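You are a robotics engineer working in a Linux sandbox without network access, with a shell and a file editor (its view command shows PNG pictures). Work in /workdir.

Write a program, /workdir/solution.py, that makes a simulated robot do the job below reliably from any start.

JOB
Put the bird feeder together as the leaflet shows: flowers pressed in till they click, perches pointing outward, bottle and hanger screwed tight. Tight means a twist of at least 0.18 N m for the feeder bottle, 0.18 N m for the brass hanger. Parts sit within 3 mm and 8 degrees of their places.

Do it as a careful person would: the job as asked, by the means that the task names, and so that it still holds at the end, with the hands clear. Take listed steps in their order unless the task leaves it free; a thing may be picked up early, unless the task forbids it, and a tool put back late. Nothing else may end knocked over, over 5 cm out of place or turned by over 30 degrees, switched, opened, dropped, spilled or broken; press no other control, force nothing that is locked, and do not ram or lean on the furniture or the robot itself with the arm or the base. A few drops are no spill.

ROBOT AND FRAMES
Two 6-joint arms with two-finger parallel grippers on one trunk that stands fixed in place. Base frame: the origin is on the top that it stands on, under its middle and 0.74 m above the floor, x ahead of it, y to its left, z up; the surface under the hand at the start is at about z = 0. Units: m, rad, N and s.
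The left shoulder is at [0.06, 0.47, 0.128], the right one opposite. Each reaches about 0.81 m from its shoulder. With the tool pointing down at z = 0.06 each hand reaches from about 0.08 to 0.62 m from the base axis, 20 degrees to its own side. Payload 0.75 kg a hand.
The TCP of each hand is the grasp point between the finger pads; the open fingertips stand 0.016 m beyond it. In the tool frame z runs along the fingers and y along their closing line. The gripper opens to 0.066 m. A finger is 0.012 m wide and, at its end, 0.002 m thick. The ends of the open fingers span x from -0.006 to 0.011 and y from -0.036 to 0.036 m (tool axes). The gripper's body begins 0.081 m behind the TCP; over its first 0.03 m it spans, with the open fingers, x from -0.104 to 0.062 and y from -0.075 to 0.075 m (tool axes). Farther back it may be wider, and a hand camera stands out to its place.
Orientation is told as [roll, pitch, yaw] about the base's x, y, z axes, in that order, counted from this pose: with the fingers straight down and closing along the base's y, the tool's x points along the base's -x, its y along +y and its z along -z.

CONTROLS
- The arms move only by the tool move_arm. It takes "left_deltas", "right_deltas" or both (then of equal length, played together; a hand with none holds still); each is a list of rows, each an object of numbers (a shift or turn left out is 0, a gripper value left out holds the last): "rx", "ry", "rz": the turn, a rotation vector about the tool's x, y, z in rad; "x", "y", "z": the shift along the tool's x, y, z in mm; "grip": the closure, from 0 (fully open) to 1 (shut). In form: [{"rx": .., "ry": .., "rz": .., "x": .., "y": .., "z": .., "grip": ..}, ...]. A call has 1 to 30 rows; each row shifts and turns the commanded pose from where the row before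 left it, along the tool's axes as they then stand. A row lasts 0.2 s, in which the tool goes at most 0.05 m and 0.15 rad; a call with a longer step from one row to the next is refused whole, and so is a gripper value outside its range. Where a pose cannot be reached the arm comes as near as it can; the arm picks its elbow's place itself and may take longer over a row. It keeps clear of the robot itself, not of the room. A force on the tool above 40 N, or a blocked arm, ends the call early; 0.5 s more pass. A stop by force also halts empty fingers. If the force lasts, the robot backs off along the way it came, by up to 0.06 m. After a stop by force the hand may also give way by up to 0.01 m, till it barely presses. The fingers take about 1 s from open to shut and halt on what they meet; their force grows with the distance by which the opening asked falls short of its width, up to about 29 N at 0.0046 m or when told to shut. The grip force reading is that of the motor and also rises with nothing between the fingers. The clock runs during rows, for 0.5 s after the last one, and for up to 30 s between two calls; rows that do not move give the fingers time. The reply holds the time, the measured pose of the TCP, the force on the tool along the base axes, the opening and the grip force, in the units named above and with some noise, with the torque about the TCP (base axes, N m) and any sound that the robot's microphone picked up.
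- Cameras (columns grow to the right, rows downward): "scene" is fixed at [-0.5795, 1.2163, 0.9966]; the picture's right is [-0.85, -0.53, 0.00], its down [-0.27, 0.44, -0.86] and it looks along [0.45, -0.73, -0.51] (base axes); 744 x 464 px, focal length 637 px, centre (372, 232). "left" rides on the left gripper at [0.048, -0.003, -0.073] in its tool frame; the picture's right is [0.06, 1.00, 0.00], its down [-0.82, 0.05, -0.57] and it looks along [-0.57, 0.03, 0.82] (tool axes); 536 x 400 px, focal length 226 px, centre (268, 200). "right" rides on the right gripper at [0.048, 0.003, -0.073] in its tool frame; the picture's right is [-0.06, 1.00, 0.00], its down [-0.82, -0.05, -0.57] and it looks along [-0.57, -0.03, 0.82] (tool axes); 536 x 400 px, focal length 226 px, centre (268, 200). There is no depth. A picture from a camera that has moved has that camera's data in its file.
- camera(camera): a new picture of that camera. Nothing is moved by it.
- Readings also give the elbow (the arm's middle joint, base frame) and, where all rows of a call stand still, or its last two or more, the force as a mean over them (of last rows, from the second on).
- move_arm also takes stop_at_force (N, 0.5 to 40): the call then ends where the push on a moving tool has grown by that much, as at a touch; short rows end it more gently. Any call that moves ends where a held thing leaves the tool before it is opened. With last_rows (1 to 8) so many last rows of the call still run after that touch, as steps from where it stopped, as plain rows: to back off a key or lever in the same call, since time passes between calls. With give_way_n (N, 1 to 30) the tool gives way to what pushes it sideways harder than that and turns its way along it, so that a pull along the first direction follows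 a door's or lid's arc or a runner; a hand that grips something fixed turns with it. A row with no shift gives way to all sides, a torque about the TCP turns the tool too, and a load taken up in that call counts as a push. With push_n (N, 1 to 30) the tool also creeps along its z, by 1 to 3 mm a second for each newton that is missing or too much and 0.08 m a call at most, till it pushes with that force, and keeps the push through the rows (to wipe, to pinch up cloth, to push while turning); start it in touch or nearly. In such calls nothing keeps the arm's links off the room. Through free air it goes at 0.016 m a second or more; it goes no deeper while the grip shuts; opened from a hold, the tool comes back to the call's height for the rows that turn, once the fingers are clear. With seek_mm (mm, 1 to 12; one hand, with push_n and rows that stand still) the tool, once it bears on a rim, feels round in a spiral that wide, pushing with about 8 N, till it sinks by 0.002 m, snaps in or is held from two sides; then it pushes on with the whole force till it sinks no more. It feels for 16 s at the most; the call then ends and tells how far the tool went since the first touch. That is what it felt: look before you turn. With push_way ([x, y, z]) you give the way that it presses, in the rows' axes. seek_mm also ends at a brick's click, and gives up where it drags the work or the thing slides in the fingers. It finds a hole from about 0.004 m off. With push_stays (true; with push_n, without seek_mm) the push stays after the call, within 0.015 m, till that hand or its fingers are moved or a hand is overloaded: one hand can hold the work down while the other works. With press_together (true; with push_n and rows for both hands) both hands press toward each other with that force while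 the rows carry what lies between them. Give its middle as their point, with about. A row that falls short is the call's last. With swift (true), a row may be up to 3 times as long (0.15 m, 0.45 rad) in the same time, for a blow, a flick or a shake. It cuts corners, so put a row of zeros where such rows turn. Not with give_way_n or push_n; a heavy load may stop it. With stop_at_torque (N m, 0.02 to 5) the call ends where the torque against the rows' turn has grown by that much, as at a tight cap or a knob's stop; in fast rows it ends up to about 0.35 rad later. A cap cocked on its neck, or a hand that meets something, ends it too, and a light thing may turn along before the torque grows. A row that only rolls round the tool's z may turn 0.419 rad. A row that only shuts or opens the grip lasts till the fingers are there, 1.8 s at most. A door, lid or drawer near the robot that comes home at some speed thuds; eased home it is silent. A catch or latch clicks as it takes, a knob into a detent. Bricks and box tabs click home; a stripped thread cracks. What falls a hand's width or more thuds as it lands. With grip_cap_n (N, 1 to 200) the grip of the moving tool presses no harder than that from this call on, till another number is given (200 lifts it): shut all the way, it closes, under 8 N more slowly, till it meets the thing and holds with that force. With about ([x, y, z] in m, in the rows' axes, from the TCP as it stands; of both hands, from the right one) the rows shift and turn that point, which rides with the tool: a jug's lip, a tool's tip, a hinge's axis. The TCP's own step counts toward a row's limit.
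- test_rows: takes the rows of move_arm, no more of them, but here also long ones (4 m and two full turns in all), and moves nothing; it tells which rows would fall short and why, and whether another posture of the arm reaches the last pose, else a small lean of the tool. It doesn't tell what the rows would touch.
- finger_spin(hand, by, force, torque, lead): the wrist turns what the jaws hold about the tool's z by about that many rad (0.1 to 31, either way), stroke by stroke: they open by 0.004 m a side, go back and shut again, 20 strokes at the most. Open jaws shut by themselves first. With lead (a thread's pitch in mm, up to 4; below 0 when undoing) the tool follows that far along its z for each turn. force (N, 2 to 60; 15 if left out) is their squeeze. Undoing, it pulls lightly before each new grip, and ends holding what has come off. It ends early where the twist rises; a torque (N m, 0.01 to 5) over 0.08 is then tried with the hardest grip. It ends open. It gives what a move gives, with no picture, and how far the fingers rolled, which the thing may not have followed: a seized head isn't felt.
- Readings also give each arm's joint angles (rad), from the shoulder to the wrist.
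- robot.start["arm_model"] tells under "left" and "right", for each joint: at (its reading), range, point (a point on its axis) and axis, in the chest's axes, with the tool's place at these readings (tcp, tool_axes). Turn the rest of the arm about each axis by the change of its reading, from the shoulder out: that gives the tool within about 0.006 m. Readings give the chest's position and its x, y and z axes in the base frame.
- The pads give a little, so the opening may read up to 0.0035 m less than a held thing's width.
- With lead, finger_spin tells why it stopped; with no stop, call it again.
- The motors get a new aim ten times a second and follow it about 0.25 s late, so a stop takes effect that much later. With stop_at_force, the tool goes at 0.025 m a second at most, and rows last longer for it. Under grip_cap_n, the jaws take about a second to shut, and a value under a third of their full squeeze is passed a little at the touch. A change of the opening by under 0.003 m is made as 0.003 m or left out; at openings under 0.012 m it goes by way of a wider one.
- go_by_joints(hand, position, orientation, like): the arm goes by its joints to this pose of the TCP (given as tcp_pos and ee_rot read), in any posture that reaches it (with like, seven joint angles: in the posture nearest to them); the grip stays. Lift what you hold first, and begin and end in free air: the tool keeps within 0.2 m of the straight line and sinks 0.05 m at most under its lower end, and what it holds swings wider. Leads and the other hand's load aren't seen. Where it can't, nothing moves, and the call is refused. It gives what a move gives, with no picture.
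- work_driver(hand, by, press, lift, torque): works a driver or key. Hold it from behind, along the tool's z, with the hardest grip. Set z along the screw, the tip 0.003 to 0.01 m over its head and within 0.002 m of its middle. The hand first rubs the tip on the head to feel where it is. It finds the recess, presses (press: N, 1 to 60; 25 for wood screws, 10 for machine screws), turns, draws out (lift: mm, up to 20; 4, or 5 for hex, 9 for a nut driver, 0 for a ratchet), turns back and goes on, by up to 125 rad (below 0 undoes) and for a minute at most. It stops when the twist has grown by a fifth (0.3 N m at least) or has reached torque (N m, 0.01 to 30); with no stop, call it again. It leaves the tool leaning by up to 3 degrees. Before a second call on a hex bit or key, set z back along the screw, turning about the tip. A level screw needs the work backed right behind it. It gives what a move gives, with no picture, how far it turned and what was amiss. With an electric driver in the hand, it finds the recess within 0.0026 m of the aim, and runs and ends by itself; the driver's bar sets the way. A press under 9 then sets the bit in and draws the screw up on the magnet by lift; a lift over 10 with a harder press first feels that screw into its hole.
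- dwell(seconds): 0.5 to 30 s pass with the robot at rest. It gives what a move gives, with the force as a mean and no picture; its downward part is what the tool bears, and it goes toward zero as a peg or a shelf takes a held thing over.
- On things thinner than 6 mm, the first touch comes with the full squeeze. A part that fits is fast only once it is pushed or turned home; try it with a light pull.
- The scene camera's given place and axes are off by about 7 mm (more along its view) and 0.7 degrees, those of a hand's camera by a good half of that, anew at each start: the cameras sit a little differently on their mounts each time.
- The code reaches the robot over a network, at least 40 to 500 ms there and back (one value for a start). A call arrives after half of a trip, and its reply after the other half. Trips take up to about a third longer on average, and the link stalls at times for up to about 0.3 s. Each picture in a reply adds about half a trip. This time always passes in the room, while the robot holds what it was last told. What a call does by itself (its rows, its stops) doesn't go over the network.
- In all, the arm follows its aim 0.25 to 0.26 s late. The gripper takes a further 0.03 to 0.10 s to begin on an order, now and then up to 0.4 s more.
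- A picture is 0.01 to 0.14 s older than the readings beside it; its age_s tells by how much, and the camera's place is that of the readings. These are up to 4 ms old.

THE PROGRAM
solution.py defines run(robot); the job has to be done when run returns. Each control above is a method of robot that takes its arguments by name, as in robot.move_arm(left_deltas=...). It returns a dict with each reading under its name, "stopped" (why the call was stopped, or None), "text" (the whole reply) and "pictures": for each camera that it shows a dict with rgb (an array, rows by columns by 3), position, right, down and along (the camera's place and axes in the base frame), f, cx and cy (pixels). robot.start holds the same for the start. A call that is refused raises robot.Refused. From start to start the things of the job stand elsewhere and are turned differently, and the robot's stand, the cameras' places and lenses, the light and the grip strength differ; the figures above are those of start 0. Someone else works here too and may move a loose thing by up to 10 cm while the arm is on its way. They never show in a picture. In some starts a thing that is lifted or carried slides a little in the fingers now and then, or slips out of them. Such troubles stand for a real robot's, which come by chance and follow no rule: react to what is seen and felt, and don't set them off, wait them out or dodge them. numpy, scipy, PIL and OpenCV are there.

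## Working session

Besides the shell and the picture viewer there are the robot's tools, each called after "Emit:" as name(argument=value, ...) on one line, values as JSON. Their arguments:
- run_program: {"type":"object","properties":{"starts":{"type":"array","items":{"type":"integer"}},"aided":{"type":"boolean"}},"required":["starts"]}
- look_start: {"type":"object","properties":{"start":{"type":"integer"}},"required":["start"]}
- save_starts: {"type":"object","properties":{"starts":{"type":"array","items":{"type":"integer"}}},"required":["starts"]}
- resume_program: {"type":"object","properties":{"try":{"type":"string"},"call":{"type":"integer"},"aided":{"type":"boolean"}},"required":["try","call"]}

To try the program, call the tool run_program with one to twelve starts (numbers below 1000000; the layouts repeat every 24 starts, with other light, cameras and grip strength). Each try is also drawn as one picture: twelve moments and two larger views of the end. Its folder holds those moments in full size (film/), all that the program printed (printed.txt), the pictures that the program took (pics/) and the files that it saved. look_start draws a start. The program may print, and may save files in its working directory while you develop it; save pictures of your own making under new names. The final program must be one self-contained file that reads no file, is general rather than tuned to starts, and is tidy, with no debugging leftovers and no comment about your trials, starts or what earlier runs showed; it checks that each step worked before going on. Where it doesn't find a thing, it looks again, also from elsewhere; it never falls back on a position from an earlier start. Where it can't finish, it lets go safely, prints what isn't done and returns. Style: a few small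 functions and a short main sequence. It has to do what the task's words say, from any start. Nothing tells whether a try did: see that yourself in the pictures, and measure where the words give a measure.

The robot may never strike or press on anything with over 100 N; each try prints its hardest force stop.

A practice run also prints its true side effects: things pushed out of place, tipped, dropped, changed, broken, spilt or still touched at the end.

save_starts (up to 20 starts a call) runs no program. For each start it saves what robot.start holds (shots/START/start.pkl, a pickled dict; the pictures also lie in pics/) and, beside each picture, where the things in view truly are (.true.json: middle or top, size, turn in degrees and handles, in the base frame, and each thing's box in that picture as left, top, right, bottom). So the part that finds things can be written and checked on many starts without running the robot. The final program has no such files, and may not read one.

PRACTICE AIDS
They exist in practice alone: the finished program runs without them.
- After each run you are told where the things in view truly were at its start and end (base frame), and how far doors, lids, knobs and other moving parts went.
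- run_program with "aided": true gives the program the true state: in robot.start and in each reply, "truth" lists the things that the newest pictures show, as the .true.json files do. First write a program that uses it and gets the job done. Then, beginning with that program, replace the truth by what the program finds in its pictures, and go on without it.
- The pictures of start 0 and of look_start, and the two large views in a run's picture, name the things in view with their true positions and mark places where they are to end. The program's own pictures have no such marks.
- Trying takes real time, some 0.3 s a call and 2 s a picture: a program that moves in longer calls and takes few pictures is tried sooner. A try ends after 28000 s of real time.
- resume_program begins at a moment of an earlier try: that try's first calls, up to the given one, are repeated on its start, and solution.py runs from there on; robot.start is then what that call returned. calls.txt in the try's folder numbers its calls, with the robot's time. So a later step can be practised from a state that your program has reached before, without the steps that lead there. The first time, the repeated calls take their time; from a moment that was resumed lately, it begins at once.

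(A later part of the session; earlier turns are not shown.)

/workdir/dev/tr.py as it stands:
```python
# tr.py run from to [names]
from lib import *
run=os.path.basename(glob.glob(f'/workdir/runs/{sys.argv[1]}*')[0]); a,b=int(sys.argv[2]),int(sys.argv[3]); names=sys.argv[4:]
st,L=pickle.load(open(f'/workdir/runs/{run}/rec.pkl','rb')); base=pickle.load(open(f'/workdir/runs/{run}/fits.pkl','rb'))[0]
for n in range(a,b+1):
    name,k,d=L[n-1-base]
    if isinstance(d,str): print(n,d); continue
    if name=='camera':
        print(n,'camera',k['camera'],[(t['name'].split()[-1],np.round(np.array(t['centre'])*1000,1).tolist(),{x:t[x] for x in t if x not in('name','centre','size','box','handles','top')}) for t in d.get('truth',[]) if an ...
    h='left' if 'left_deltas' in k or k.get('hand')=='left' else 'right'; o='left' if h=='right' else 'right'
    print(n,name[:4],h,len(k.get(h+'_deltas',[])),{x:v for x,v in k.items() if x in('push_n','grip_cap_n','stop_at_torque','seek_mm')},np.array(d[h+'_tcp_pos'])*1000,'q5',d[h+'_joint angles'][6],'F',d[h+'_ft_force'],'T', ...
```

```bash
cd /workdir/dev && python tr.py 027_start98 184 202 | cut -c1-150; python tr.py 027_start104 187 200 | cut -c1-150;  python show.py 027_start98 181 196 198 246 334 349 f=0; cp ../v.png ../v2.png; python show.py 027_start104 183 200 202 f=0; cp ../v.png ../v3.png; python show.py 027_start103 635 640 649 655 657 659; cd ..; cat runs/02[4-7]*/out.txt | grep -B1 -A1 " bear 16" | grep -v "^--" | cut -c1-70 | paste - - - | sed 's/  */ /g' | cut -c1-170 | head -120
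```

```text
184 move left 4 {} [209.2 -47.4  67.4] q5 2.482 F [0.1, 0.1, -0.6] T [-0.06, -0.08, -0.04] op 0.0266 | [ 301.5 -469.5  302.1] [-0.5, 1.2, 0.7] -0.05
185 move left 2 {} [209.1 -47.4  62.8] q5 2.48 F [-4.5, 14.3, 3.4] T [0.28, 0.16, -0.03] op 0.0266 | [ 301.5 -469.5  302.1] [0.2, 0.0, -1.0] -0.02
186 move left 2 {} [209.2 -47.7  62.6] q5 2.48 F [1.5, -2.6, 8.8] T [0.47, 0.23, -0.07] op 0.0266 | [ 301.5 -469.5  302.1] [0.1, -0.4, -0.4] -0.02
187 move left 2 {} [209.2 -47.8  62.3] q5 2.48 F [0.8, -0.7, 10.0] T [0.54, 0.23, -0.08] op 0.0266 | [ 301.5 -469.6  302.1] [0.7, -0.6, -0.1] -0.06
188 move left 11 {} [209.  -49.6  60. ] q5 2.48 F [3.1, -11.4, 6.6] T [0.16, 0.01, -0.05] op 0.0266 | [ 301.5 -469.6  302.1] [-0.2, 0.9, 0.0] -0.02
189 move left 2 {} [209.1 -49.7  59.9] q5 2.475 F [0.7, -1.3, 11.5] T [0.5, 0.17, -0.08] op 0.0266 | [ 301.5 -469.6  302.1] [0.7, 1.0, 0.1] -0.04
190 move left 2 {} [209.2 -49.8  59.8] q5 2.475 F [0.6, -0.4, 13.5] T [0.54, 0.17, -0.08] op 0.0266 | [ 301.5 -469.6  302.1] [0.1, 0.1, 0.5] -0.01
191 move left 4 {} [209.5 -48.1  57.7] q5 2.471 F [1.5, -5.9, 16.7] T [-0.77, -0.14, 0.13] op 0.0266 | [ 301.5 -469.6  302.1] [0.1, 1.0, -0.5] -0.02
192 move left 5 {} [209.4 -46.7  55.1] q5 2.478 F [-3.1, 7.4, -1.8] T [-0.27, -0.02, 0.05] op 0.0263 | [ 301.5 -469.5  302.1] [0.0, -0.7, 0.2] -0.05
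193 move left 5 {} [211.4 -47.6  70.4] q5 2.478 F [0.1, -1.2, -5.4] T [-0.38, -0.17, 0.11] op 0.0263 | [ 301.5 -469.6  302.1] [-0.2, 0.3, -0.1] -0.03
194 go_b left 0 {} [210.6 -46.8  75. ] q5 2.482 F [-1.2, 1.0, -11.5] T [-0.37, -0.09, 0.05] op 0.0263 | [ 301.5 -469.6  302.1] [-0.3, -0.2, 0.0] -0.01
195 move left 6 {} [210.1 -46.8  72.4] q5 2.48 F [-0.8, 2.8, -2.1] T [0.16, 0.13, -0.01] op 0.0263 | [ 301.5 -469.6  302.1] [-0.2, -0.1, -1.1] -0.03
196 camera left []
197 move left 15 {} [370.5  47.5  56.2] q5 2.478 F [9.2, -12.7, 11.2] T [0.44, 0.47, 0.0] op 0.0263 | [ 301.5 -469.6  302.1] [0.5, 0.1, -0.1] -0.03
198 camera left []
199 move left 7 {} [371.   45.8  56.6] q5 2.492 F [-13.5, 13.9, 9.0] T [-0.09, -0.1, -0.02] op 0.0263 | [ 301.5 -469.6  302.2] [0.0, -0.5, 0.9] -0.04
200 move left 13 {} [371.5  45.   56.3] q5 2.489 F [-5.5, 5.9, 19.8] T [0.06, 0.06, -0.08] op 0.0263 | [ 301.4 -469.6  302.2] [-0.2, 0.0, -0.1] -0.03
201 move left 2 {'grip_cap_n': 200} [371.1  44.9  56.6] q5 2.487 F [-6.8, 7.4, -2.1] T [-0.19, -0.26, 0.01] op 0.0385 | [ 301.4 -469.6  302.2] [0.1, 0
202 move left 8 {} [370.3  47.   92. ] q5 2.492 F [-5.0, 6.4, -5.3] T [-0.4, -0.24, 0.02] op 0.0385 | [ 301.4 -469.6  302.2] [-0.2, -0.5, -0.1] 0.02
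187 move left 4 {} [171.3 -11.2  69.5] q5 2.51 F [0.2, -3.2, -1.8] T [0.13, -0.03, -0.03] op 0.0265 | [ 301.3 -467.1  298.8] [-0.2, 0.2, 0.3] 0.04
188 move left 2 {} [170.9  -9.6  65.8] q5 2.505 F [1.4, -5.1, 5.8] T [0.51, 0.09, -0.09] op 0.0265 | [ 301.3 -467.1  298.8] [0.5, -0.1, 0.6] -0.01
189 move left 2 {} [171.   -9.2  64.8] q5 2.505 F [-0.7, 0.6, 5.8] T [0.47, 0.08, -0.07] op 0.0265 | [ 301.3 -467.1  298.8] [-0.1, 1.0, 0.0] 0.04
190 move left 2 {} [171.3  -9.8  63. ] q5 2.503 F [-0.4, 0.1, 4.8] T [0.43, 0.1, -0.09] op 0.0265 | [ 301.3 -467.1  298.8] [0.5, -1.3, -0.6] 0.03
191 move left 2 {} [172.  -10.7  62.4] q5 2.503 F [1.6, -3.3, 8.3] T [0.52, 0.06, -0.07] op 0.0265 | [ 301.3 -467.1  298.8] [0.1, -0.2, 1.1] 0.0
192 move left 2 {} [171.8 -10.7  61.9] q5 2.501 F [-3.0, 9.2, 5.8] T [-0.04, 0.02, 0.02] op 0.0265 | [ 301.3 -467.1  298.8] [-0.4, -0.2, -1.0] 0.0
193 move left 2 {} [171.9 -10.8  61.5] q5 2.501 F [-1.1, 5.5, 9.9] T [0.47, 0.11, -0.12] op 0.0265 | [ 301.3 -467.1  298.8] [0.2, -1.3, 0.0] 0.06
194 move left 4 {} [172.5  -8.3  58.9] q5 2.501 F [1.7, -7.6, 16.8] T [-0.79, -0.1, 0.15] op 0.0265 | [ 301.3 -467.1  298.8] [0.8, -0.6, 0.1] 0.02
195 move left 5 {} [173.6  -5.2  56.7] q5 2.498 F [5.8, -15.0, 25.3] T [-0.91, -0.09, 0.13] op 0.0265 | [ 301.3 -467.1  298.8] [0.5, -0.1, 0.4] 0.0
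196 move left 6 {} [174.6   9.   36.9] q5 2.499 F [0.7, 2.3, 14.5] T [-0.72, -0.2, 0.09] op 0.0267 | [ 301.3 -467.1  298.8] [-0.5, -0.7, -0.5] 0.04
197 move left 2 {} [174.4   9.   37. ] q5 2.508 F [5.2, -8.7, 4.2] T [0.45, 0.19, -0.08] op 0.0267 | [ 301.3 -467.1  298.8] [-1.0, 0.1, -0.4] 0.01
198 move left 5 {} [174.1  10.1  46. ] q5 2.515 F [0.1, -1.4, -2.9] T [0.31, 0.12, -0.06] op 0.0267 | [ 301.3 -467.1  298.8] [0.6, -0.6, -0.3] 0.0
199 move left 7 {} [172.7 -11.   78. ] q5 2.524 F [-0.3, 1.7, 0.5] T [0.24, 0.15, -0.03] op 0.0267 | [ 301.3 -467.1  298.8] [-0.4, 0.1, 0.0] 0.05
200 camera left []
#120 TEXT move_arm heard: snap	#120 bear 16 [ 1.89 -1.6 -1.41] [2.1, -6.2, 13.7]	#124 in place flower [-0. -0.02 0.08] [-0.03 0.05 -0.26] 0.64 54 c
#180 TEXT move_arm heard: snap	#180 bear 16 [-0.51 0.2 -1.87] [3.2, -9.8, 15.5]	#184 in place flower [ 0.06 -0.03 0.15] [0.01 0.07 0.35] 0.65 56 colo
#153 TEXT move_arm heard: snap	#153 bear 16 [1.1 0.54 0.09] [7.9, -17.5, 17.0]	#157 in place flower [-0.87 -0.17 0.47] [-0.29 -1.18 0.18] 0.66 58 c
#186 TEXT move_arm heard: snap	#186 bear 16 [ 0.48 -0.1 0.18] [1.4, -4.3, 20.6]	#190 in place flower [-0.13 -0.09 0.61] [ 0.07 -0.07 -0.17] 0.61 54 c
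#216 TEXT move_arm heard: snap	#216 bear 16 [-0.74 -1.23 0.94] [4.0, -12.4, 21.2]	#220 in place flower [ 0.79 -0.07 0.38] [0.08 0.68 0. ] 0.61 55 colo
#134 TEXT move_arm heard: snap	#134 bear 16 [ 1.19 0.61 -0.89] [-2.6, 5.4, 18.2]	#138 in place flower [ 0.2 -0.04 0.78] [0.02 0.14 0.36] 0.58 51 colo
#163 TEXT move_arm heard: snap	#163 bear 16 [ 1.91 0.77 -0.91] [5.7, -10.1, 14.5]	#167 in place flower [ 0.17 -0.1 0.97] [ 0.1 0.12 -0.28] 0.58 51 c
#190 TEXT move_arm heard: snap	#190 bear 16 [1.78 0.06 0.09] [3.5, -4.4, 13.3]	#194 in place flower [ 1.19 -0.04 1.17] [0.05 0.97 0.1 ] 0.57 52 colo
#212 TEXT move_arm heard: snap	#212 bear 16 [ 0.77 0.9 -0.49] [-2.4, 5.2, 16.2]	#216 in place flower [-0.03 0.08 0.22] [-0.08 0.03 -0.32] 0.63 57 c
#102 TEXT move_arm heard: snap	#102 bear 16 [ 0.59 -0.2 -0.11] [3.8, -2.0, 19.1]	#106 in place flower [ 0.08 -0.04 0.7 ] [0.01 0.1 0.04] 0.6 54 colou
#131 lower [-5.46 0.58 4.86] [1.3, -2.8, 12.8] 0.004	#132 bear 16 [-5.24 0.41 4.56] [8.9, -14.7, 20.3]	#133 TEXT move_arm heard: snap
#187 lower [-0.8 0.06 5.62] [0.8, -2.9, 12.3] 0	#188 bear 16 [ 2.18 -0.44 2.62] [1.0, -3.8, 15.9]	#189 bear 24 [ 3.92 -0.74 -0.33] [11.1, -26.1, 27.4]
#126 TEXT move_arm heard: snap	#126 bear 16 [ 0.38 -0.17 -1.13] [-2.2, 0.3, 11.2]	#130 in place flower [-0.02 0.08 0.84] [-0.08 -0. -0.45] 0.59 55 c
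#183 lower [-0.53 -0.48 5.91] [0.6, -2.4, 11.9] 0	#184 bear 16 [ 2.83 -0.34 2.56] [2.5, -6.2, 16.4]	#185 bear 24 [ 4.19 -0.16 1.44] [3.3, -15.3, 24.7]
#229 lower [ 3.34 -0.76 5.84] [0.6, -2.1, 11.8] 0.004	#230 bear 16 [ 1.17 -0.7 3.17] [0.9, -5.0, 14.5]	#231 TEXT move_arm heard: snap
#285 TEXT move_arm heard: snap	#285 bear 16 [-0.22 0.15 -0.97] [-1.8, 1.9, 12.5]	#289 in place flower [0.08 0.07 0.81] [-0.07 0.07 0.23] 0.61 56 colo
#167 TEXT move_arm heard: snap	#167 bear 16 [1.43 0.04 0.1 ] [-8.0, 13.7, 14.6]	#171 in place flower [0.53 0.04 1.02] [-0.03 0.5 -0.49] 0.62 52 colo
#197 TEXT move_arm heard: snap	#197 bear 16 [-0.29 -0.3 -0.77] [2.7, -4.7, 13.1]	#201 in place flower [ 0.06 -0.04 0.18] [ 0.01 0.08 -0.51] 0.64 56 c
#232 lower [2.81 0.31 2.87] [2.8, 10.9, 20.5] 0	#233 bear 16 [3.99 0.4 1.29] [-0.4, -3.1, 20.8]	#234 bear 24 [ 5.03 0.32 -0.67] [-0.2, -1.0, 28.8]
#254 TEXT move_arm heard: snap	#254 bear 16 [ 0.38 0.35 -2.66] [3.0, 11.6, 16.7]	#258 in place flower [-0.16 0.23 -0.12] [0.52 0.23 0.03] 0.65 54 colo
#136 lower [-1.16 -0.6 5.69] [1.1, 0.2, 13.4] 0	#137 bear 16 [-0.6 -0.4 3.87] [5.7, -8.9, 15.2]	#138 TEXT move_arm heard: snap
#206 TEXT move_arm heard: snap	#206 bear 16 [-2.2 -2.04 -0.66] [11.7, -18.7, 18.7]	#210 in place flower [ 0.15 -0.1 0.57] [ 0.06 0.12 -0.28] 0.62 53 c
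#127 TEXT move_arm heard: snap	#127 bear 16 [ 0.82 0.21 -1.04] [-5.3, 10.7, 14.8]	#131 in place flower [ 0.25 -0.05 0.45] [0.03 0.2 0.43] 0.59 52 colo
#198 TEXT move_arm heard: snap	#198 bear 16 [ 0.13 0.13 -1.03] [5.8, -9.1, 20.7]	#202 in place flower [-0.11 0.05 0.55] [-0.02 -0.07 0.34] 0.57 49 c
#227 lower [-3.2 -1.59 4.54] [2.2, -4.7, 12.9] 0.004	#228 bear 16 [-1.3 -1.44 1.64] [9.1, -15.0, 14.5]	#229 TEXT move_arm heard: snap
#185 lower [-1.74 -0.21 4.95] [0.1, 2.0, 14.5] 0	#186 bear 16 [-0.34 -0.06 3.44] [3.7, -7.9, 17.8]	#187 TEXT move_arm heard: snap
#198 TEXT move_arm heard: snap	#198 bear 16 [ 0.98 -0.4 -0.9 ] [3.9, -14.2, 26.0]	#202 in place flower [-0. -0.03 0.65] [ 0.01 0.05 -0.2 ] 0.62 55 c
#229 TEXT move_arm heard: snap	#229 bear 16 [-0.68 0.77 -0. ] [2.9, -7.5, 15.4]	#233 in place flower [ 0.45 -0.17 0.61] [0.11 0.42 0.43] 0.63 55 colo
#261 lower [-3.8 -1.1 4.79] [1.7, -4.8, 13.1] 0.004	#262 bear 16 [-1.06 -0.71 1.14] [0.5, -4.5, 12.3]	#263 TEXT move_arm heard: snap
#292 TEXT move_arm heard: snap	#292 bear 16 [-1.01 -0.05 -1.34] [9.0, -21.2, 19.1]	#296 in place flower [-0.14 -0.1 0.35] [ 0.07 -0.09 0.23] 0.61 53 c
#124 lower [-2.18 -0.15 3.95] [-1.7, 2.7, 16.6] 0	#125 bear 16 [-2.1 -0.29 3.46] [4.3, -7.3, 16.7]	#126 TEXT move_arm heard: snap
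#157 TEXT move_arm heard: snap	#157 bear 16 [ 0.76 -0.54 -0.8 ] [2.7, -8.8, 26.5]	#161 in place flower [ 0.17 -0.04 0.45] [ 0.04 0.18 -0.36] 0.6 55 co
#207 TEXT move_arm heard: snap	#207 bear 16 [-0.07 0.09 -0.86] [6.2, -14.8, 17.9]	#211 in place flower [-0.3 -0.11 -0.34] [-0.12 -0.19 -0.63] 0.63 57 c
#106 TEXT move_arm heard: snap	#106 bear 16 [ 0.48 0.06 -1.28] [7.7, -16.3, 23.0]	#110 in place flower [-0.24 0.12 0.47] [ 0.13 0.28 -0.17] 0.64 54 c
#132 lower [-0.94 0.06 5.69] [2.1, -2.2, 13.7] 0	#133 bear 16 [-0.5 0.46 3.47] [1.0, -3.3, 13.9]	#134 TEXT move_arm heard: snap
#178 lower [4.23 0.33 5.92] [0.9, -1.3, 12.9] 0.004	#179 bear 16 [2.33 0.49 4.22] [1.6, -7.7, 16.8]	#180 TEXT move_arm heard: snap
#208 TEXT move_arm heard: snap	#208 bear 16 [1.82 0.4 0.39] [2.8, -11.2, 15.5]	#212 in place flower [1.22 0.14 1.19] [-0.04 0.84 -0.08] 0.63 54 colo
#116 TEXT move_arm heard: snap	#116 bear 16 [ 0.37 -0. -0.47] [5.9, -11.6, 21.9]	#120 in place flower [-0.03 0.02 0.21] [ 0. 0.04 -0.02] 0.61 55 c
#145 TEXT move_arm heard: snap	#145 bear 16 [ 0.98 0.74 -0.26] [4.8, -13.2, 22.5]	#149 in place flower [0.13 0.07 0.64] [-0.04 0.17 -0.47] 0.62 55 colo
#208 TEXT move_arm heard: snap	#208 bear 16 [-0.51 0.24 -0.29] [-3.6, 7.1, 15.5]	#212 in place flower [-0.02 0.02 0.47] [-0. 0.03 -0.44] 0.63 57 c
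#121 TEXT move_arm heard: snap	#121 bear 16 [-0.69 -0.47 -0.62] [0.9, 2.6, 19.0]	#125 in place flower [-0.28 -0.2 -0.08] [0. 0.11 0.09] 0.64 53 colo
#152 TEXT move_arm heard: snap	#152 bear 16 [-0.11 0.19 0.7 ] [3.7, -7.2, 16.5]	#156 in place flower [ 0.22 -0.07 0.93] [ 0.04 0.18 -0.18] 0.61 52 c
#186 TEXT move_arm heard: snap	#186 bear 16 [ 0.02 0.31 -0.6 ] [3.6, -11.4, 16.0]	#190 in place flower [0.02 0.12 0.71] [-0.1 0.04 -0.5 ] 0.62 54 colo
#217 TEXT move_arm heard: snap	#217 bear 16 [-0.33 0.11 -0.63] [2.9, -9.0, 14.7]	#221 in place flower [ 0.02 -0.02 0.42] [ 0.01 0.02 -0.13] 0.61 53 c
#173 lower [-4.83 1.57 4.24] [-2.1, 4.4, 11.1] 0.004	#174 bear 16 [-4.15 1.03 3.14] [4.3, -8.5, 16.9]	#175 TEXT move_arm heard: snap
#209 TEXT move_arm heard: snap	#209 bear 16 [-1. -0.11 -0.26] [2.8, -8.0, 15.5]	#213 in place flower [0.87 0.3 0.86] [-0.23 0.71 0.03] 0.62 52 colo
#238 TEXT move_arm heard: snap	#238 bear 16 [-1.08 0.29 -1.36] [2.2, -8.1, 15.6]	#242 in place flower [-0.01 0.04 0.46] [-0.05 -0.17 0.13] 0.62 51 c
#100 TEXT move_arm heard: snap	#100 bear 16 [-0.19 -0.06 -0.55] [6.2, -14.0, 21.2]	#104 in place flower [-0.29 -0.1 0.83] [0.03 0.37 0.06] 0.63 52 colo
#127 lower [-1.4 -0.44 4.22] [-1.9, 3.8, 13.6] 0	#128 bear 16 [-0.56 -0.24 3.1 ] [-0.3, -1.0, 14.4]	#129 TEXT move_arm heard: snap
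#160 lower [-0.95 0.2 5.62] [0.9, 0.5, 12.4] 0	#161 bear 16 [ 1.23 -0.04 2.48] [1.3, -3.5, 14.3]	#162 TEXT move_arm heard: snap
#193 lower [ 0.57 -0.07 5.49] [-1.1, 5.5, 9.9] 0	#194 bear 16 [3.42 0.07 2.8 ] [1.7, -7.6, 16.8]	#195 bear 24 [ 7.02 -0.16 0.5 ] [5.8, -15.0, 25.3]
#234 TEXT move_arm heard: snap	#234 bear 16 [-2.54 0.83 1.5 ] [2.5, -10.1, 21.6]	#238 in place flower [-0.17 0.31 -0.33] [ 0.08 -0.18 0.13] 0.68 56 c
#120 TEXT move_arm heard: snap	#120 bear 16 [ 0.08 0.1 -0.71] [7.4, -15.7, 23.7]	#124 in place flower [-0.06 0.03 0.66] [-0.03 -0. -0.08] 0.62 54 c
#179 TEXT move_arm heard: snap	#179 bear 16 [ 0.21 -0.31 -0.53] [0.0, -0.6, 18.9]	#183 in place flower [-0.06 -0.01 0.32] [-0.02 -0.02 0.17] 0.65 55 c
#212 lower [-3.6 -1.52 4.64] [1.1, -1.2, 13.9] 0.004	#213 bear 16 [-1.65 -1.03 3.54] [0.8, -2.3, 16.8]	#214 TEXT move_arm heard: snap
#100 TEXT move_arm heard: snap	#100 bear 16 [-0.59 0.12 -0.9 ] [0.5, -1.6, 18.6]	#104 in place flower [-0.22 -0.03 0.64] [ 0.01 -0.17 0.45] 0.65 55 c
#138 lower [-8.77 1.38 4.58] [-1.8, 9.4, 10.5] 0.006	#139 bear 16 [-8.83 1.14 3.68] [1.6, -7.7, 16.9]	#140 TEXT move_arm heard: snap
#169 TEXT move_arm heard: snap	#169 bear 16 [ 0.32 -1.02 -0.56] [2.3, -3.9, 21.1]	#173 in place flower [ 0.14 -0.01 0.78] [ 0.03 0.15 -0.08] 0.63 54 c
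#197 TEXT move_arm heard: snap	#197 bear 16 [-0.59 -0.26 -0.71] [7.4, 14.4, 20.9]	#201 in place flower [-0.35 0.11 0.63] [-0.01 0.07 0.21] 0.6 53 co
#165 TEXT move_arm heard: snap	#165 bear 16 [ 0.14 -0.38 0.9 ] [-4.3, 13.3, 14.2]	#169 in place flower [-0.16 -0.14 0.71] [ 0.1 -0.11 0.06] 0.62 55 c
#196 TEXT move_arm heard: snap	#196 bear 16 [ 0.42 -0.38 -0.3 ] [-3.0, 6.3, 15.2]	#200 in place flower [-0.07 -0.03 1.01] [ 0.01 -0.06 0.6 ] 0.62 54 c
#231 TEXT move_arm heard: snap	#231 bear 16 [ 0.28 -0.05 -1.26] [-0.6, 1.4, 19.2]	#235 in place flower [ 0.01 -0.02 0.26] [-0. 0.07 0.48] 0.65 53 c
#295 TEXT move_arm heard: snap	#295 bear 16 [-0.02 -0.2 -0.09] [2.6, -7.9, 15.2]	#299 in place flower [ 0.06 -0. 0.17] [0.01 0.06 0.16] 0.64 55 colo
#321 TEXT move_arm heard: snap	#321 bear 16 [ 1.48 -0.25 -0.63] [0.9, -7.6, 16.2]	#325 in place flower [ 0.5 -0.08 -0.03] [-0.21 1.26 0.25] 0.62 52 c
#139 lower [ 8.09 -3.06 3.97] [-3.5, 5.0, 9.8] 0.006	#140 bear 16 [ 8.22 -3.25 2.94] [-0.6, -0.4, 20.9]	#141 bear 24 [ 8.81 -3.64 2.07] [3.3, -9.6, 30.7]
#157 lower [ 1.88 -1.22 4.6 ] [-0.3, -3.1, 12.4] 0.004	#158 bear 16 [ 0.92 -1.4 3.06] [1.5, -4.2, 14.4]	#159 TEXT move_arm heard: snap
#223 TEXT move_arm heard: snap	#223 bear 16 [ 0.21 0.22 -1.46] [5.9, -14.1, 16.7]	#227 in place flower [0.14 0.03 0.82] [-0.05 0.13 0.04] 0.61 56 colo
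#252 TEXT move_arm heard: snap	#252 bear 16 [ 0.6 0.09 -0.2 ] [8.0, 14.7, 24.4]	#256 in place flower [0.07 0.08 0.71] [-0.05 0.06 -0.03] 0.59 51 colo
#103 TEXT move_arm heard: snap	#103 bear 16 [ 0.25 -0.03 -0.44] [8.0, -14.9, 24.0]	#107 in place flower [-0.06 0.08 0.41] [-0.02 0.02 0.12] 0.62 59 c
#161 TEXT move_arm heard: snap	#161 bear 16 [ 0.31 -0.56 0.14] [1.1, 2.0, 18.1]	#165 in place flower [0.03 0.03 0.52] [-0.01 0.01 0.29] 0.57 56 colo
#190 lower [-2.9 -0.21 5. ] [0.6, -0.4, 13.5] 0.004	#191 bear 16 [-0.89 -0. 2.81] [1.5, -5.9, 16.7]	#192 STOP move_arm stopped in row 5 (left hand): the force on the tool
#343 lower [ 0.35 -0.29 4.95] [-2.2, 6.9, 13.6] 0	#344 bear 16 [ 2.61 -0.51 2.38] [5.1, -17.1, 16.6]	#345 STOP move_arm stopped in row 5 (left hand): the force on the too
#412 TEXT move_arm heard: snap	#412 bear 16 [-0.5 0.21 -0.67] [6.1, -14.3, 19.6]	#416 in place flower [-0.02 -0.09 0.28] [ 0.11 0.04 -0.25] 0.63 58 c
#113 lower [-1.18 -0.51 4.16] [3.6, -5.2, 13.8] 0	#114 bear 16 [-1.29 -0.14 3.56] [6.0, -13.5, 19.3]	#115 TEXT move_arm heard: snap
#175 TEXT move_arm heard: snap	#175 bear 16 [ 1.47 0.16 -0.53] [3.2, -11.8, 16.4]	#179 in place flower [0.07 0.15 0.48] [-0.22 0.68 0.35] 0.67 58 colo
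#203 TEXT move_arm heard: snap	#203 bear 16 [ 0.9 -0.35 -0.89] [3.4, -11.9, 17.8]	#207 in place flower [ 0.23 -0.14 0.2 ] [ 0.08 0.24 -0.25] 0.62 57 c
```

View /workdir/v2.png

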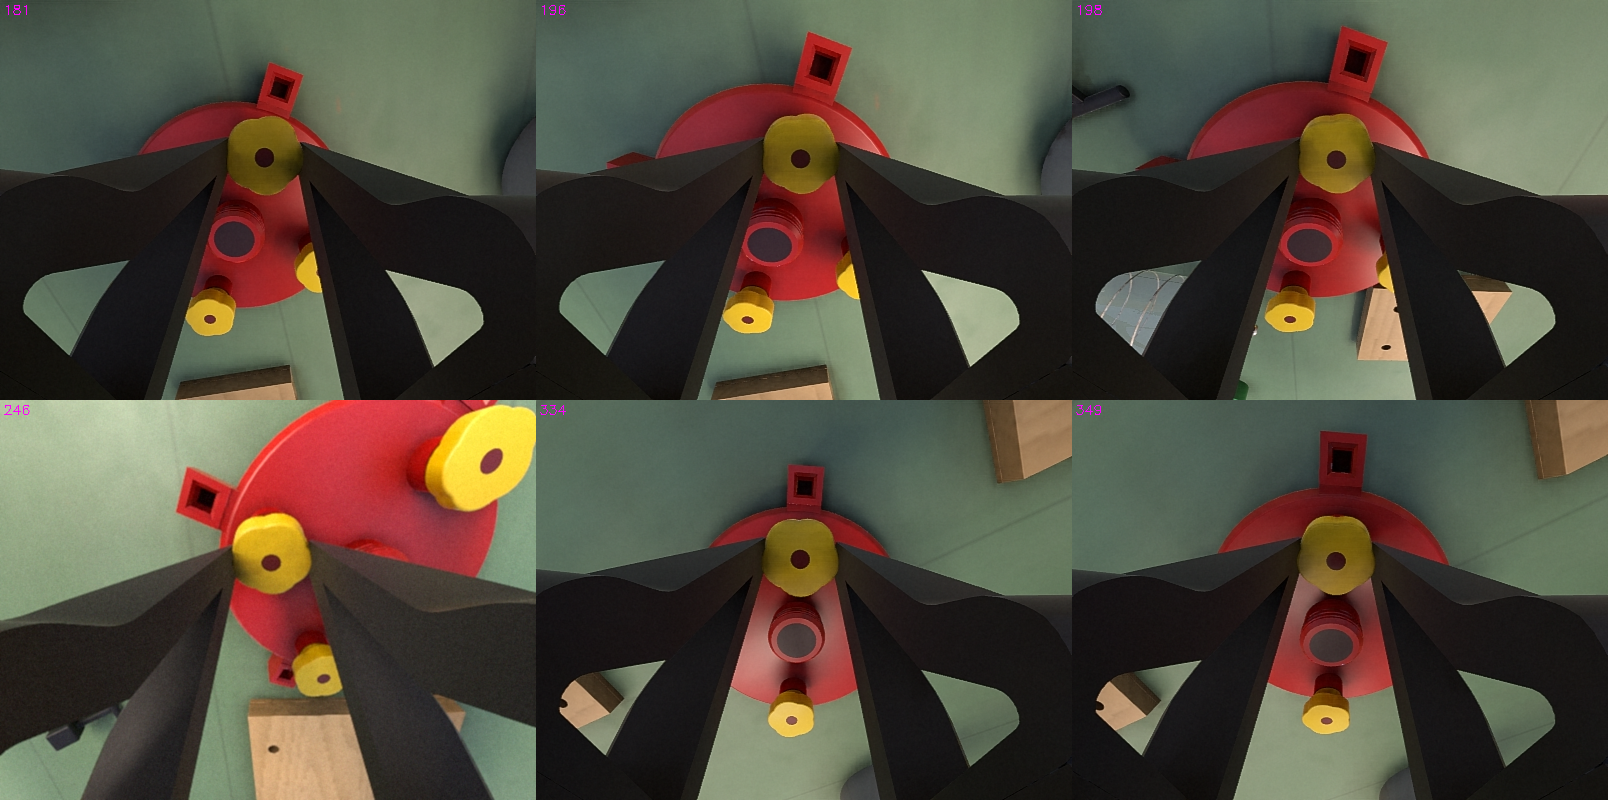

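View /workdir/v.png

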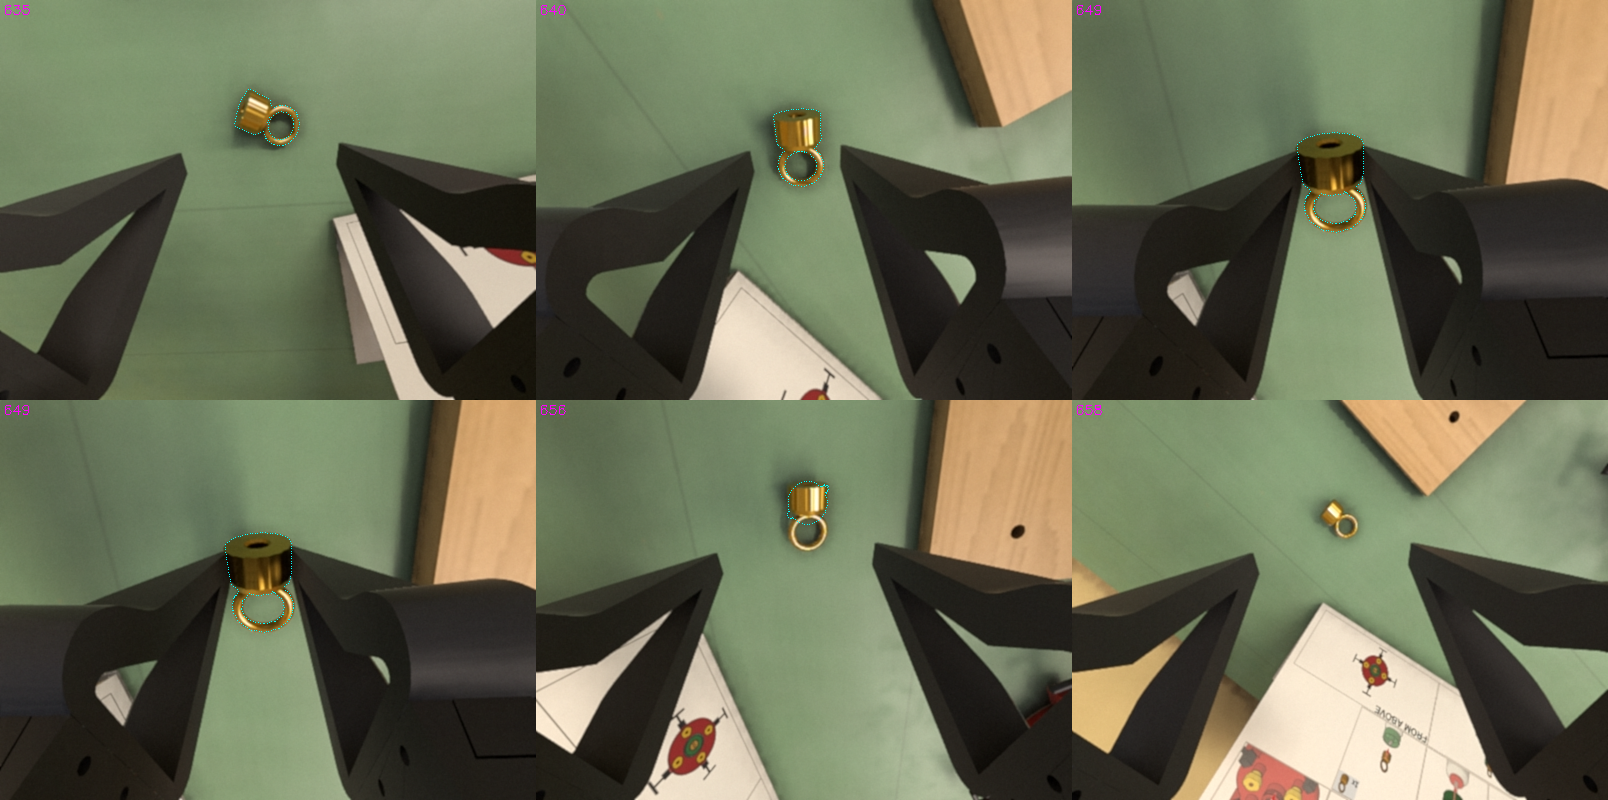

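```bash
cd /workdir; wc -l src/*.py; cat src/a_geom.py src/b_arm.py
```

```text
  102 src/a_geom.py
  248 src/b_arm.py
  201 src/c_vision.py
  138 src/d_parts.py
  314 src/e_world.py
  209 src/f_look.py
  101 src/g_plan.py
  154 src/h_handle.py
  204 src/i_fit.py
  153 src/j_job.py
 1824 total
"""Put the bird feeder together with two arms, guided by their hand cameras.

Poses are 4x4 matrices in the base frame; shapes are lists of convex point sets.
"""
import copy
import functools
import itertools

import cv2
import numpy as np
from scipy.optimize import least_squares
from scipy.spatial import ConvexHull
from scipy.spatial.transform import Rotation

MM = 0.001
DEG = np.pi / 180
X, Y, Z = np.eye(3)
inv = np.linalg.inv
norm = np.linalg.norm


class Trouble(Exception):
    """A step could not be done."""


class Setback(Trouble):
    """One try at a step failed; it may be tried again."""


class Blocked(Setback):
    """A part cannot be gripped or brought to its goal as things lie."""


# ---------------------------------------------------------------- geometry

def pose(shift=(0, 0, 0), turn=(0, 0, 0)):
    """Pose, or stack of poses, from shifts and rotation vectors."""
    shift, turn = np.broadcast_arrays(np.asarray(shift, float), np.asarray(turn, float))
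    T = np.zeros(shift.shape[:-1] + (4, 4))
    R = Rotation.from_rotvec(turn.reshape(-1, 3).copy()).as_matrix()
    T[..., :3, :3], T[..., :3, 3], T[..., 3, 3] = R.reshape(T[..., :3, :3].shape), shift, 1
    return T


def turned(axis, angle):
    return pose(turn=np.multiply.outer(angle, axis))


def raised(T, height):
    return pose(height * Z) @ T


def rotvec(T):
    return Rotation.from_matrix(T[..., :3, :3]).as_rotvec()


def apply(T, points):
    return points @ np.swapaxes(T[..., :3, :3], -1, -2) + (
        T[..., None, :3, 3] if np.ndim(points) > 1 else T[..., :3, 3])


def tilt(T):
    return np.arccos(np.clip(T[..., 2, 2], -1, 1))


def ramp(x, zero, one):
    return np.clip((x - zero) / (one - zero), 0, 1)


def around(n):
    return np.arange(n) * 2 * np.pi / n


def lathe(*profile, n=24):
    """Solid of revolution through (radius, height) pairs in mm."""
    a, grow = around(n), 1 + (np.pi / n) ** 2 / 3
    return MM * np.vstack([np.c_[grow * r * np.cos(a), grow * r * np.sin(a), np.full(n, z)]
                           for r, z in profile])


def ring(*profile, n=24):
    rims = lathe(*profile, n=n).reshape(-1, n, 3)
    return [rims[:, [i - 1, i]].reshape(-1, 3) for i in range(n)]


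def box(xs, ys, zs):
    """Box between limits in mm."""
    return MM * np.array([(x, y, z) for x in xs for y in ys for z in zs], float)


def skin(pieces, spacing):
    """Points spread over the surface of a shape."""
    points = []
    for piece in pieces:
        for corners in piece[ConvexHull(piece).simplices]:
            n = int(norm(corners - np.roll(corners, 1, 0), axis=1).max() / spacing * 2) + 1
            mix = [(i, j, n - i - j) for i in range(n + 1) for j in range(n + 1 - i)]
            points.append(np.array(mix) / n @ corners)
    points = np.vstack(pieces + points)
    return points[np.unique(np.round(points / spacing), axis=0, return_index=True)[1]]


# ---------------------------------------------------------------- arms

DOWN = turned(Y, np.pi)                 # the tool's axes at roll = pitch = yaw = 0
UPPER_ARM = np.array([0.05955, 0, 0.3])
FOREARM, HAND = 0.3, 0.1998
LOWEST = np.array([-2.9, -1.7, 0.1, -2.6, 0.25, -2.9])
HIGHEST = np.array([2.9, 1.15, 2.9, 2.6, 2.1, 2.9])
STRETCH = 0.598                         # farthest the wrist is sent from the shoulder
SLIP = np.array([2, 3, 4, 5, 5, 5]) * 0.001     # the least that each joint moves by
STIFFNESS = np.array([150, 275, 240, 50, 50, 15])   # of the joints, in N m per rad
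DRAG = 8.5                              # more upward force than the joints' friction accounts for
WIDEST = 0.066


def finger(side, opening):
    """One finger in the tool's axes: its blade and its root."""
    blade = MM * np.array([(-2, 0, 16.4), (9, 0, 16.4), (-2, 2, 16.4), (9, 2, 16.4),
                           (-21, 5, -38), (19, 5, -38), (-21, 26, -38), (19, 26, -38)])
    root = box((-26, 26), (6, 34), (-60, -38))
    return [(piece + Y * opening / 2) * (1, side, 1) for piece in (blade, root)]


def chain(q):
    """Poses of the elbow, the wrist and the TCP from the shoulder, for joint angles q."""
    q = np.moveaxis(q, -1, 0)
    elbow = (turned(Z, q[0]) @ turned(Y, q[1]) @ pose(UPPER_ARM) @ turned(Y, q[2] - np.pi / 2))
    wrist = elbow @ pose(FOREARM * X) @ turned(X, q[3]) @ turned(Y, q[4])
    return elbow, wrist, wrist @ turned(X, q[5]) @ pose(HAND * X, np.pi / 2 * Y)


def lag(q, way):
    """How far the soft joints rest from their aim after moving the given way."""
    elbow, wrist, tool = chain(q)
    lever = [(T[..., :2, 3] * np.stack([np.cos(q[..., 0]), np.sin(q[..., 0])], -1)).sum(-1)
             for T in (elbow, wrist, tool)]
    load = 7.0 * lever[0] + 6.4 * lever[1] + 3.2 * lever[2]
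    sag, band = np.zeros(q.shape), np.zeros(q.shape) + (3, 7.5, 7, 3.5, 4, 3.5)
    sag[..., 1], sag[..., 2] = 3.9 + 2.95 * load, 8
    band[..., 1] += 1.95 * np.abs(load)
    return 0.001 * (sag - way * band)


class Arm:
    """One arm. Its readings are off by constant joint offsets, which calibrate() finds."""
    residue = np.eye(4)     # what was rounded off the last row
    played = 0              # rows since the last move by the joints

    def __init__(self, robot, name):
        self.robot, self.name = robot, name
        side = 1 if name == "right" else -1
        self.signs = np.array([side, 1, 1, side, 1, side])
        self.base = pose((0.06, -0.47 * side, 0.128))
        self.home = pose((0.3, -0.47 * side, 0.3)) @ DOWN
        self.offset = np.zeros(6)
        self.trim = np.zeros(6)         # learnt part of each joint's lag
        self.held, self.heard = None, ""
        self.other = None
        self.balance = np.float32(1)    # colour balance of its camera
        self.read(robot.start)
        self.aim, self.aim_known = self.reading, False
        self.given_mount = inv(self.tool) @ camera_pose(robot.start["pictures"][name])
        self.mount = self.given_mount

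    def forward(self, q):
        return self.base @ chain(q)[2]

    def inverse(self, T, stretch=STRETCH):
        """Joint angles for tool poses, and how far within the arm's limits they lie."""
        wrist = T[..., :3, 3] - HAND * T[..., :3, 2] - self.base[:3, 3]
        span, upper = norm(wrist, axis=-1), norm(UPPER_ARM)
        kink = np.arctan2(UPPER_ARM[0], UPPER_ARM[2])
        d = np.clip(span, 0.05, stretch)
        q0 = np.arctan2(wrist[..., 1], wrist[..., 0])
        q1 = (np.arccos(wrist[..., 2] / span) - kink
              - np.arccos((upper ** 2 + d ** 2 - FOREARM ** 2) / (2 * upper * d)))
        q2 = kink + np.arccos((d ** 2 - upper ** 2 - FOREARM ** 2) / (2 * upper * FOREARM))
        M = turned(Y, np.pi / 2 - q1 - q2) @ turned(Z, -q0) @ T @ turned(Y, -np.pi / 2)
        q = np.stack([q0, q1, q2, np.arctan2(M[..., 1, 0], -M[..., 2, 0]),
                      np.arccos(np.clip(M[..., 0, 0], -1, 1)),
                      np.arctan2(M[..., 0, 1], M[..., 0, 2])], -1)
        room = np.minimum(q - self.offset - LOWEST, HIGHEST + self.offset - q).min(-1)
        return q, np.minimum(room, 10 * np.minimum(STRETCH - span, span - 0.17))

    def joints_read(self, T):
        return self.inverse(T, 0.6055)[0]

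    def read(self, reply):
        turn = Rotation.from_euler("xyz", reply[self.name + "_ee_rot"]).as_rotvec()
        self.reading = self.joints_read(pose(reply[self.name + "_tcp_pos"], turn) @ DOWN)
        self.opening = reply[self.name + "_opening"]
        self.reply = reply

    @property
    def q(self):
        return self.reading + self.offset

    @property
    def tool(self):
        return self.forward(self.q)

    def rows(self, rows, **options):
        """Play rows; False if they ended early, after which neither arm's aim is known."""
        reply = self.robot.move_arm(**{self.name + "_deltas": rows}, **options)
        self.heard += reply.get("heard") or ""
        self.played += len(rows)
        ended = reply["stopped"] or "out of reach" in reply["text"]
        for arm in (self, self.other):
            arm.read(reply)
            if ended:
                arm.aim, arm.aim_known = arm.reading, False
        if self.held and self.opening < self.held.width - 3.5 * MM:
            part = self.held.part
            part.T, part.support = part.kind.grounded(self.tool @ self.held.T), 0
            self.held = None
            raise Setback(f"the {part.kind.name} slipped out of the fingers")
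        return not ended

    @property
    def twist(self):
        """The torque against a forward roll of the tool."""
        return -self.forward(self.reading)[:3, 2] @ self.reply[self.name + "_torque"]

    def roll(self, angle):
        """Turn the last joint to an angle."""
        n = int(abs(angle - self.aim[5]) / 0.41) + 1
        step = round(float(angle - self.aim[5]) / n, 3)
        self.aim = np.r_[self.aim[:5], self.aim[5] + n * step]
        self.rows([{"rz": step}] * n)

    def grip(self, opening, force=200):
        if abs(opening - self.opening) > 1.5 * MM:
            closure = float(np.clip(1 - opening / WIDEST, 0, 1))
            self.rows([{"grip": closure}, {}], grip_cap_n=force)

    def row(self, step):
        """A step as a row of round numbers, so that the aim does not drift."""
        step = self.residue @ step
        shift, turn = step[:3, 3].round(4), rotvec(step).round(3)
        self.residue = inv(pose(shift, turn)) @ step
        return dict(zip(("x", "y", "z", "rx", "ry", "rz"), np.r_[shift / MM, turn].round(3).tolist()))

    def play(self, aims):
        """Command a series of joint readings; False if the move was stopped."""
        rows = []
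        for aim in np.clip(aims, LOWEST - 0.03, HIGHEST + 0.03):
            for n in itertools.count(2):
                poses = self.forward(np.linspace(self.aim, aim, n))
                steps = inv(poses[:-1]) @ poses[1:]
                if max(norm(steps[:, :3, 3], axis=1)) < 0.048 and max(norm(rotvec(steps), axis=1)) < 0.145:
                    break
            rows += map(self.row, steps)
            self.aim = aim
        rows.append({})
        return all(self.rows(rows[i:i + 30]) for i in range(0, len(rows), 30))

    def aims(self, path, boost=0.0):
        """What to command for a series of true joint angles: each joint is led by its lag."""
        way = np.clip(np.diff(path, axis=0, prepend=[self.q]) / 0.0004, -1, 1)
        return path - self.offset - lag(path, way) - self.trim + way * boost

    def follow(self, path, boost=0.0):
        """Move through true joint angles and come to rest."""
        aims = self.aims(np.vstack([path, path[-1]]), boost)
        return self.play(np.insert(aims, -1, aims[-2], 0))

    def glide(self, goal, step=0.012):
        """Move the tool straight to a pose, by steps of the given length."""
        start = self.tool
        move = inv(start) @ goal
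        n = int(max(norm(move[:3, 3]), 0.2 * norm(rotvec(move))) / step) + 1
        t = np.arange(1, n + 1)[:, None] / n
        return self.follow(self.inverse(start @ pose(t * move[:3, 3], t * rotvec(move)))[0])

    def sink(self, depth):
        """Go down step by step, till something holds the hand up; gives how much is left to go."""
        start, left = self.tool, [depth]
        path = self.inverse(pose(-np.outer(np.arange(0.002, depth + 0.007, 0.002), Z)) @ start)[0]
        for aim in self.aims(path):
            free = self.play([aim])
            left.append(depth + (self.tool - start)[2, 3])
            stuck = len(left) > 2 and left[-3] - left[-1] < 1 * MM
            if not free or left[-1] < 1 * MM or (stuck and self.reply[self.name + "_ft_force"][2] > DRAG):
                break
        return left[-1]

    def stir(self, radius):
        """Strain the wrist once round a circle, so that a peg which rests on a rim slips in."""
        circle = radius * np.c_[np.cos(around(8)), np.sin(around(8))]
        steps = np.zeros((10, 6))
        steps[:9, 3:5] = circle[[*range(8), 0]] @ np.linalg.pinv(self.jacobian()[:2, 3:5], 0.2).T
        self.play(self.aim + steps)

    def bear(self, force):
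        """Bear straight down on what the hand touches; 0 takes the strain out of the joints."""
        aim = self.aims((self.q - force * self.jacobian()[2] / STIFFNESS)[None])[0]
        if self.aim_known:
            self.play(np.linspace(self.aim, np.r_[aim[:5], self.aim[5]], 2 + int(force / 7))[1:])

    def miss(self, goal):
        move = inv(self.tool) @ goal
        return max(norm(move[:3, 3]), 0.04 * norm(rotvec(move)))

    def jacobian(self):
        """Shift and turn of the tool, in the base's axes, for a small move of each joint."""
        tool, moved = self.tool, self.forward(self.q + 1e-4 * np.eye(6))
        return np.c_[(moved - tool)[:, :3, 3], rotvec(moved @ inv(tool))].T / 1e-4

    def settle(self, goal, aside=1.2 * MM, above=1.5 * MM, tries=8):
        """Nudge the tool onto a pose. The joints slip in jumps, so as few as possible move."""
        scale = 1 / np.array([aside, aside, above, 0.02, 0.02, 0.02])
        boost = np.zeros(6)
        for _ in range(tries):
            q, tool = self.q, self.tool
            error = scale * np.r_[(goal - tool)[:3, 3], rotvec(goal @ inv(tool))]
            if max(norm(error[:2]), *np.abs(error[2:])) < 1:
                return True
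            J, choices = scale[:, None] * self.jacobian(), []
            for used in list(itertools.product((0, 1), repeat=6))[1:]:
                step = np.linalg.lstsq(J * used, error, rcond=None)[0] * used
                step = np.sign(step) * np.maximum(np.abs(step), SLIP)
                choices.append((norm(error - J @ step) ** 2 + norm(J * used * SLIP * 0.7) ** 2, step))
            step = min(choices, key=lambda choice: choice[0])[1]
            if not self.follow(q + step[None], boost):
                break
            stuck = np.abs(self.q - q) < 0.3 * np.abs(step)
            boost = np.where(stuck, boost + 0.002, 0)
            self.trim += 0.25 * np.clip(self.q - q - step, -0.01, 0.01) * ~stuck
        return False

    def jump(self, q):
        """Go by the joints, which also makes the commanded pose known."""
        aim = q - self.offset - lag(q, np.clip((q - self.q) / 0.01, -1, 1))
        T = self.forward(aim)
        angles = Rotation.from_matrix((T @ DOWN)[:3, :3]).as_euler("xyz")
        try:
            self.read(self.robot.go_by_joints(
                hand=self.name, position=T[:3, 3].tolist(), orientation=angles.tolist(),
                like=np.insert(aim * self.signs, 2, 0).tolist()))
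        except self.robot.Refused:
            self.follow(q[None])
            return
        self.aim_known, self.played = not self.reply["stopped"], 0
        self.aim = aim if self.aim_known else self.reading

    def picture(self):
        return Picture(self, self.robot.camera(camera=self.name)["pictures"][self.name])
```

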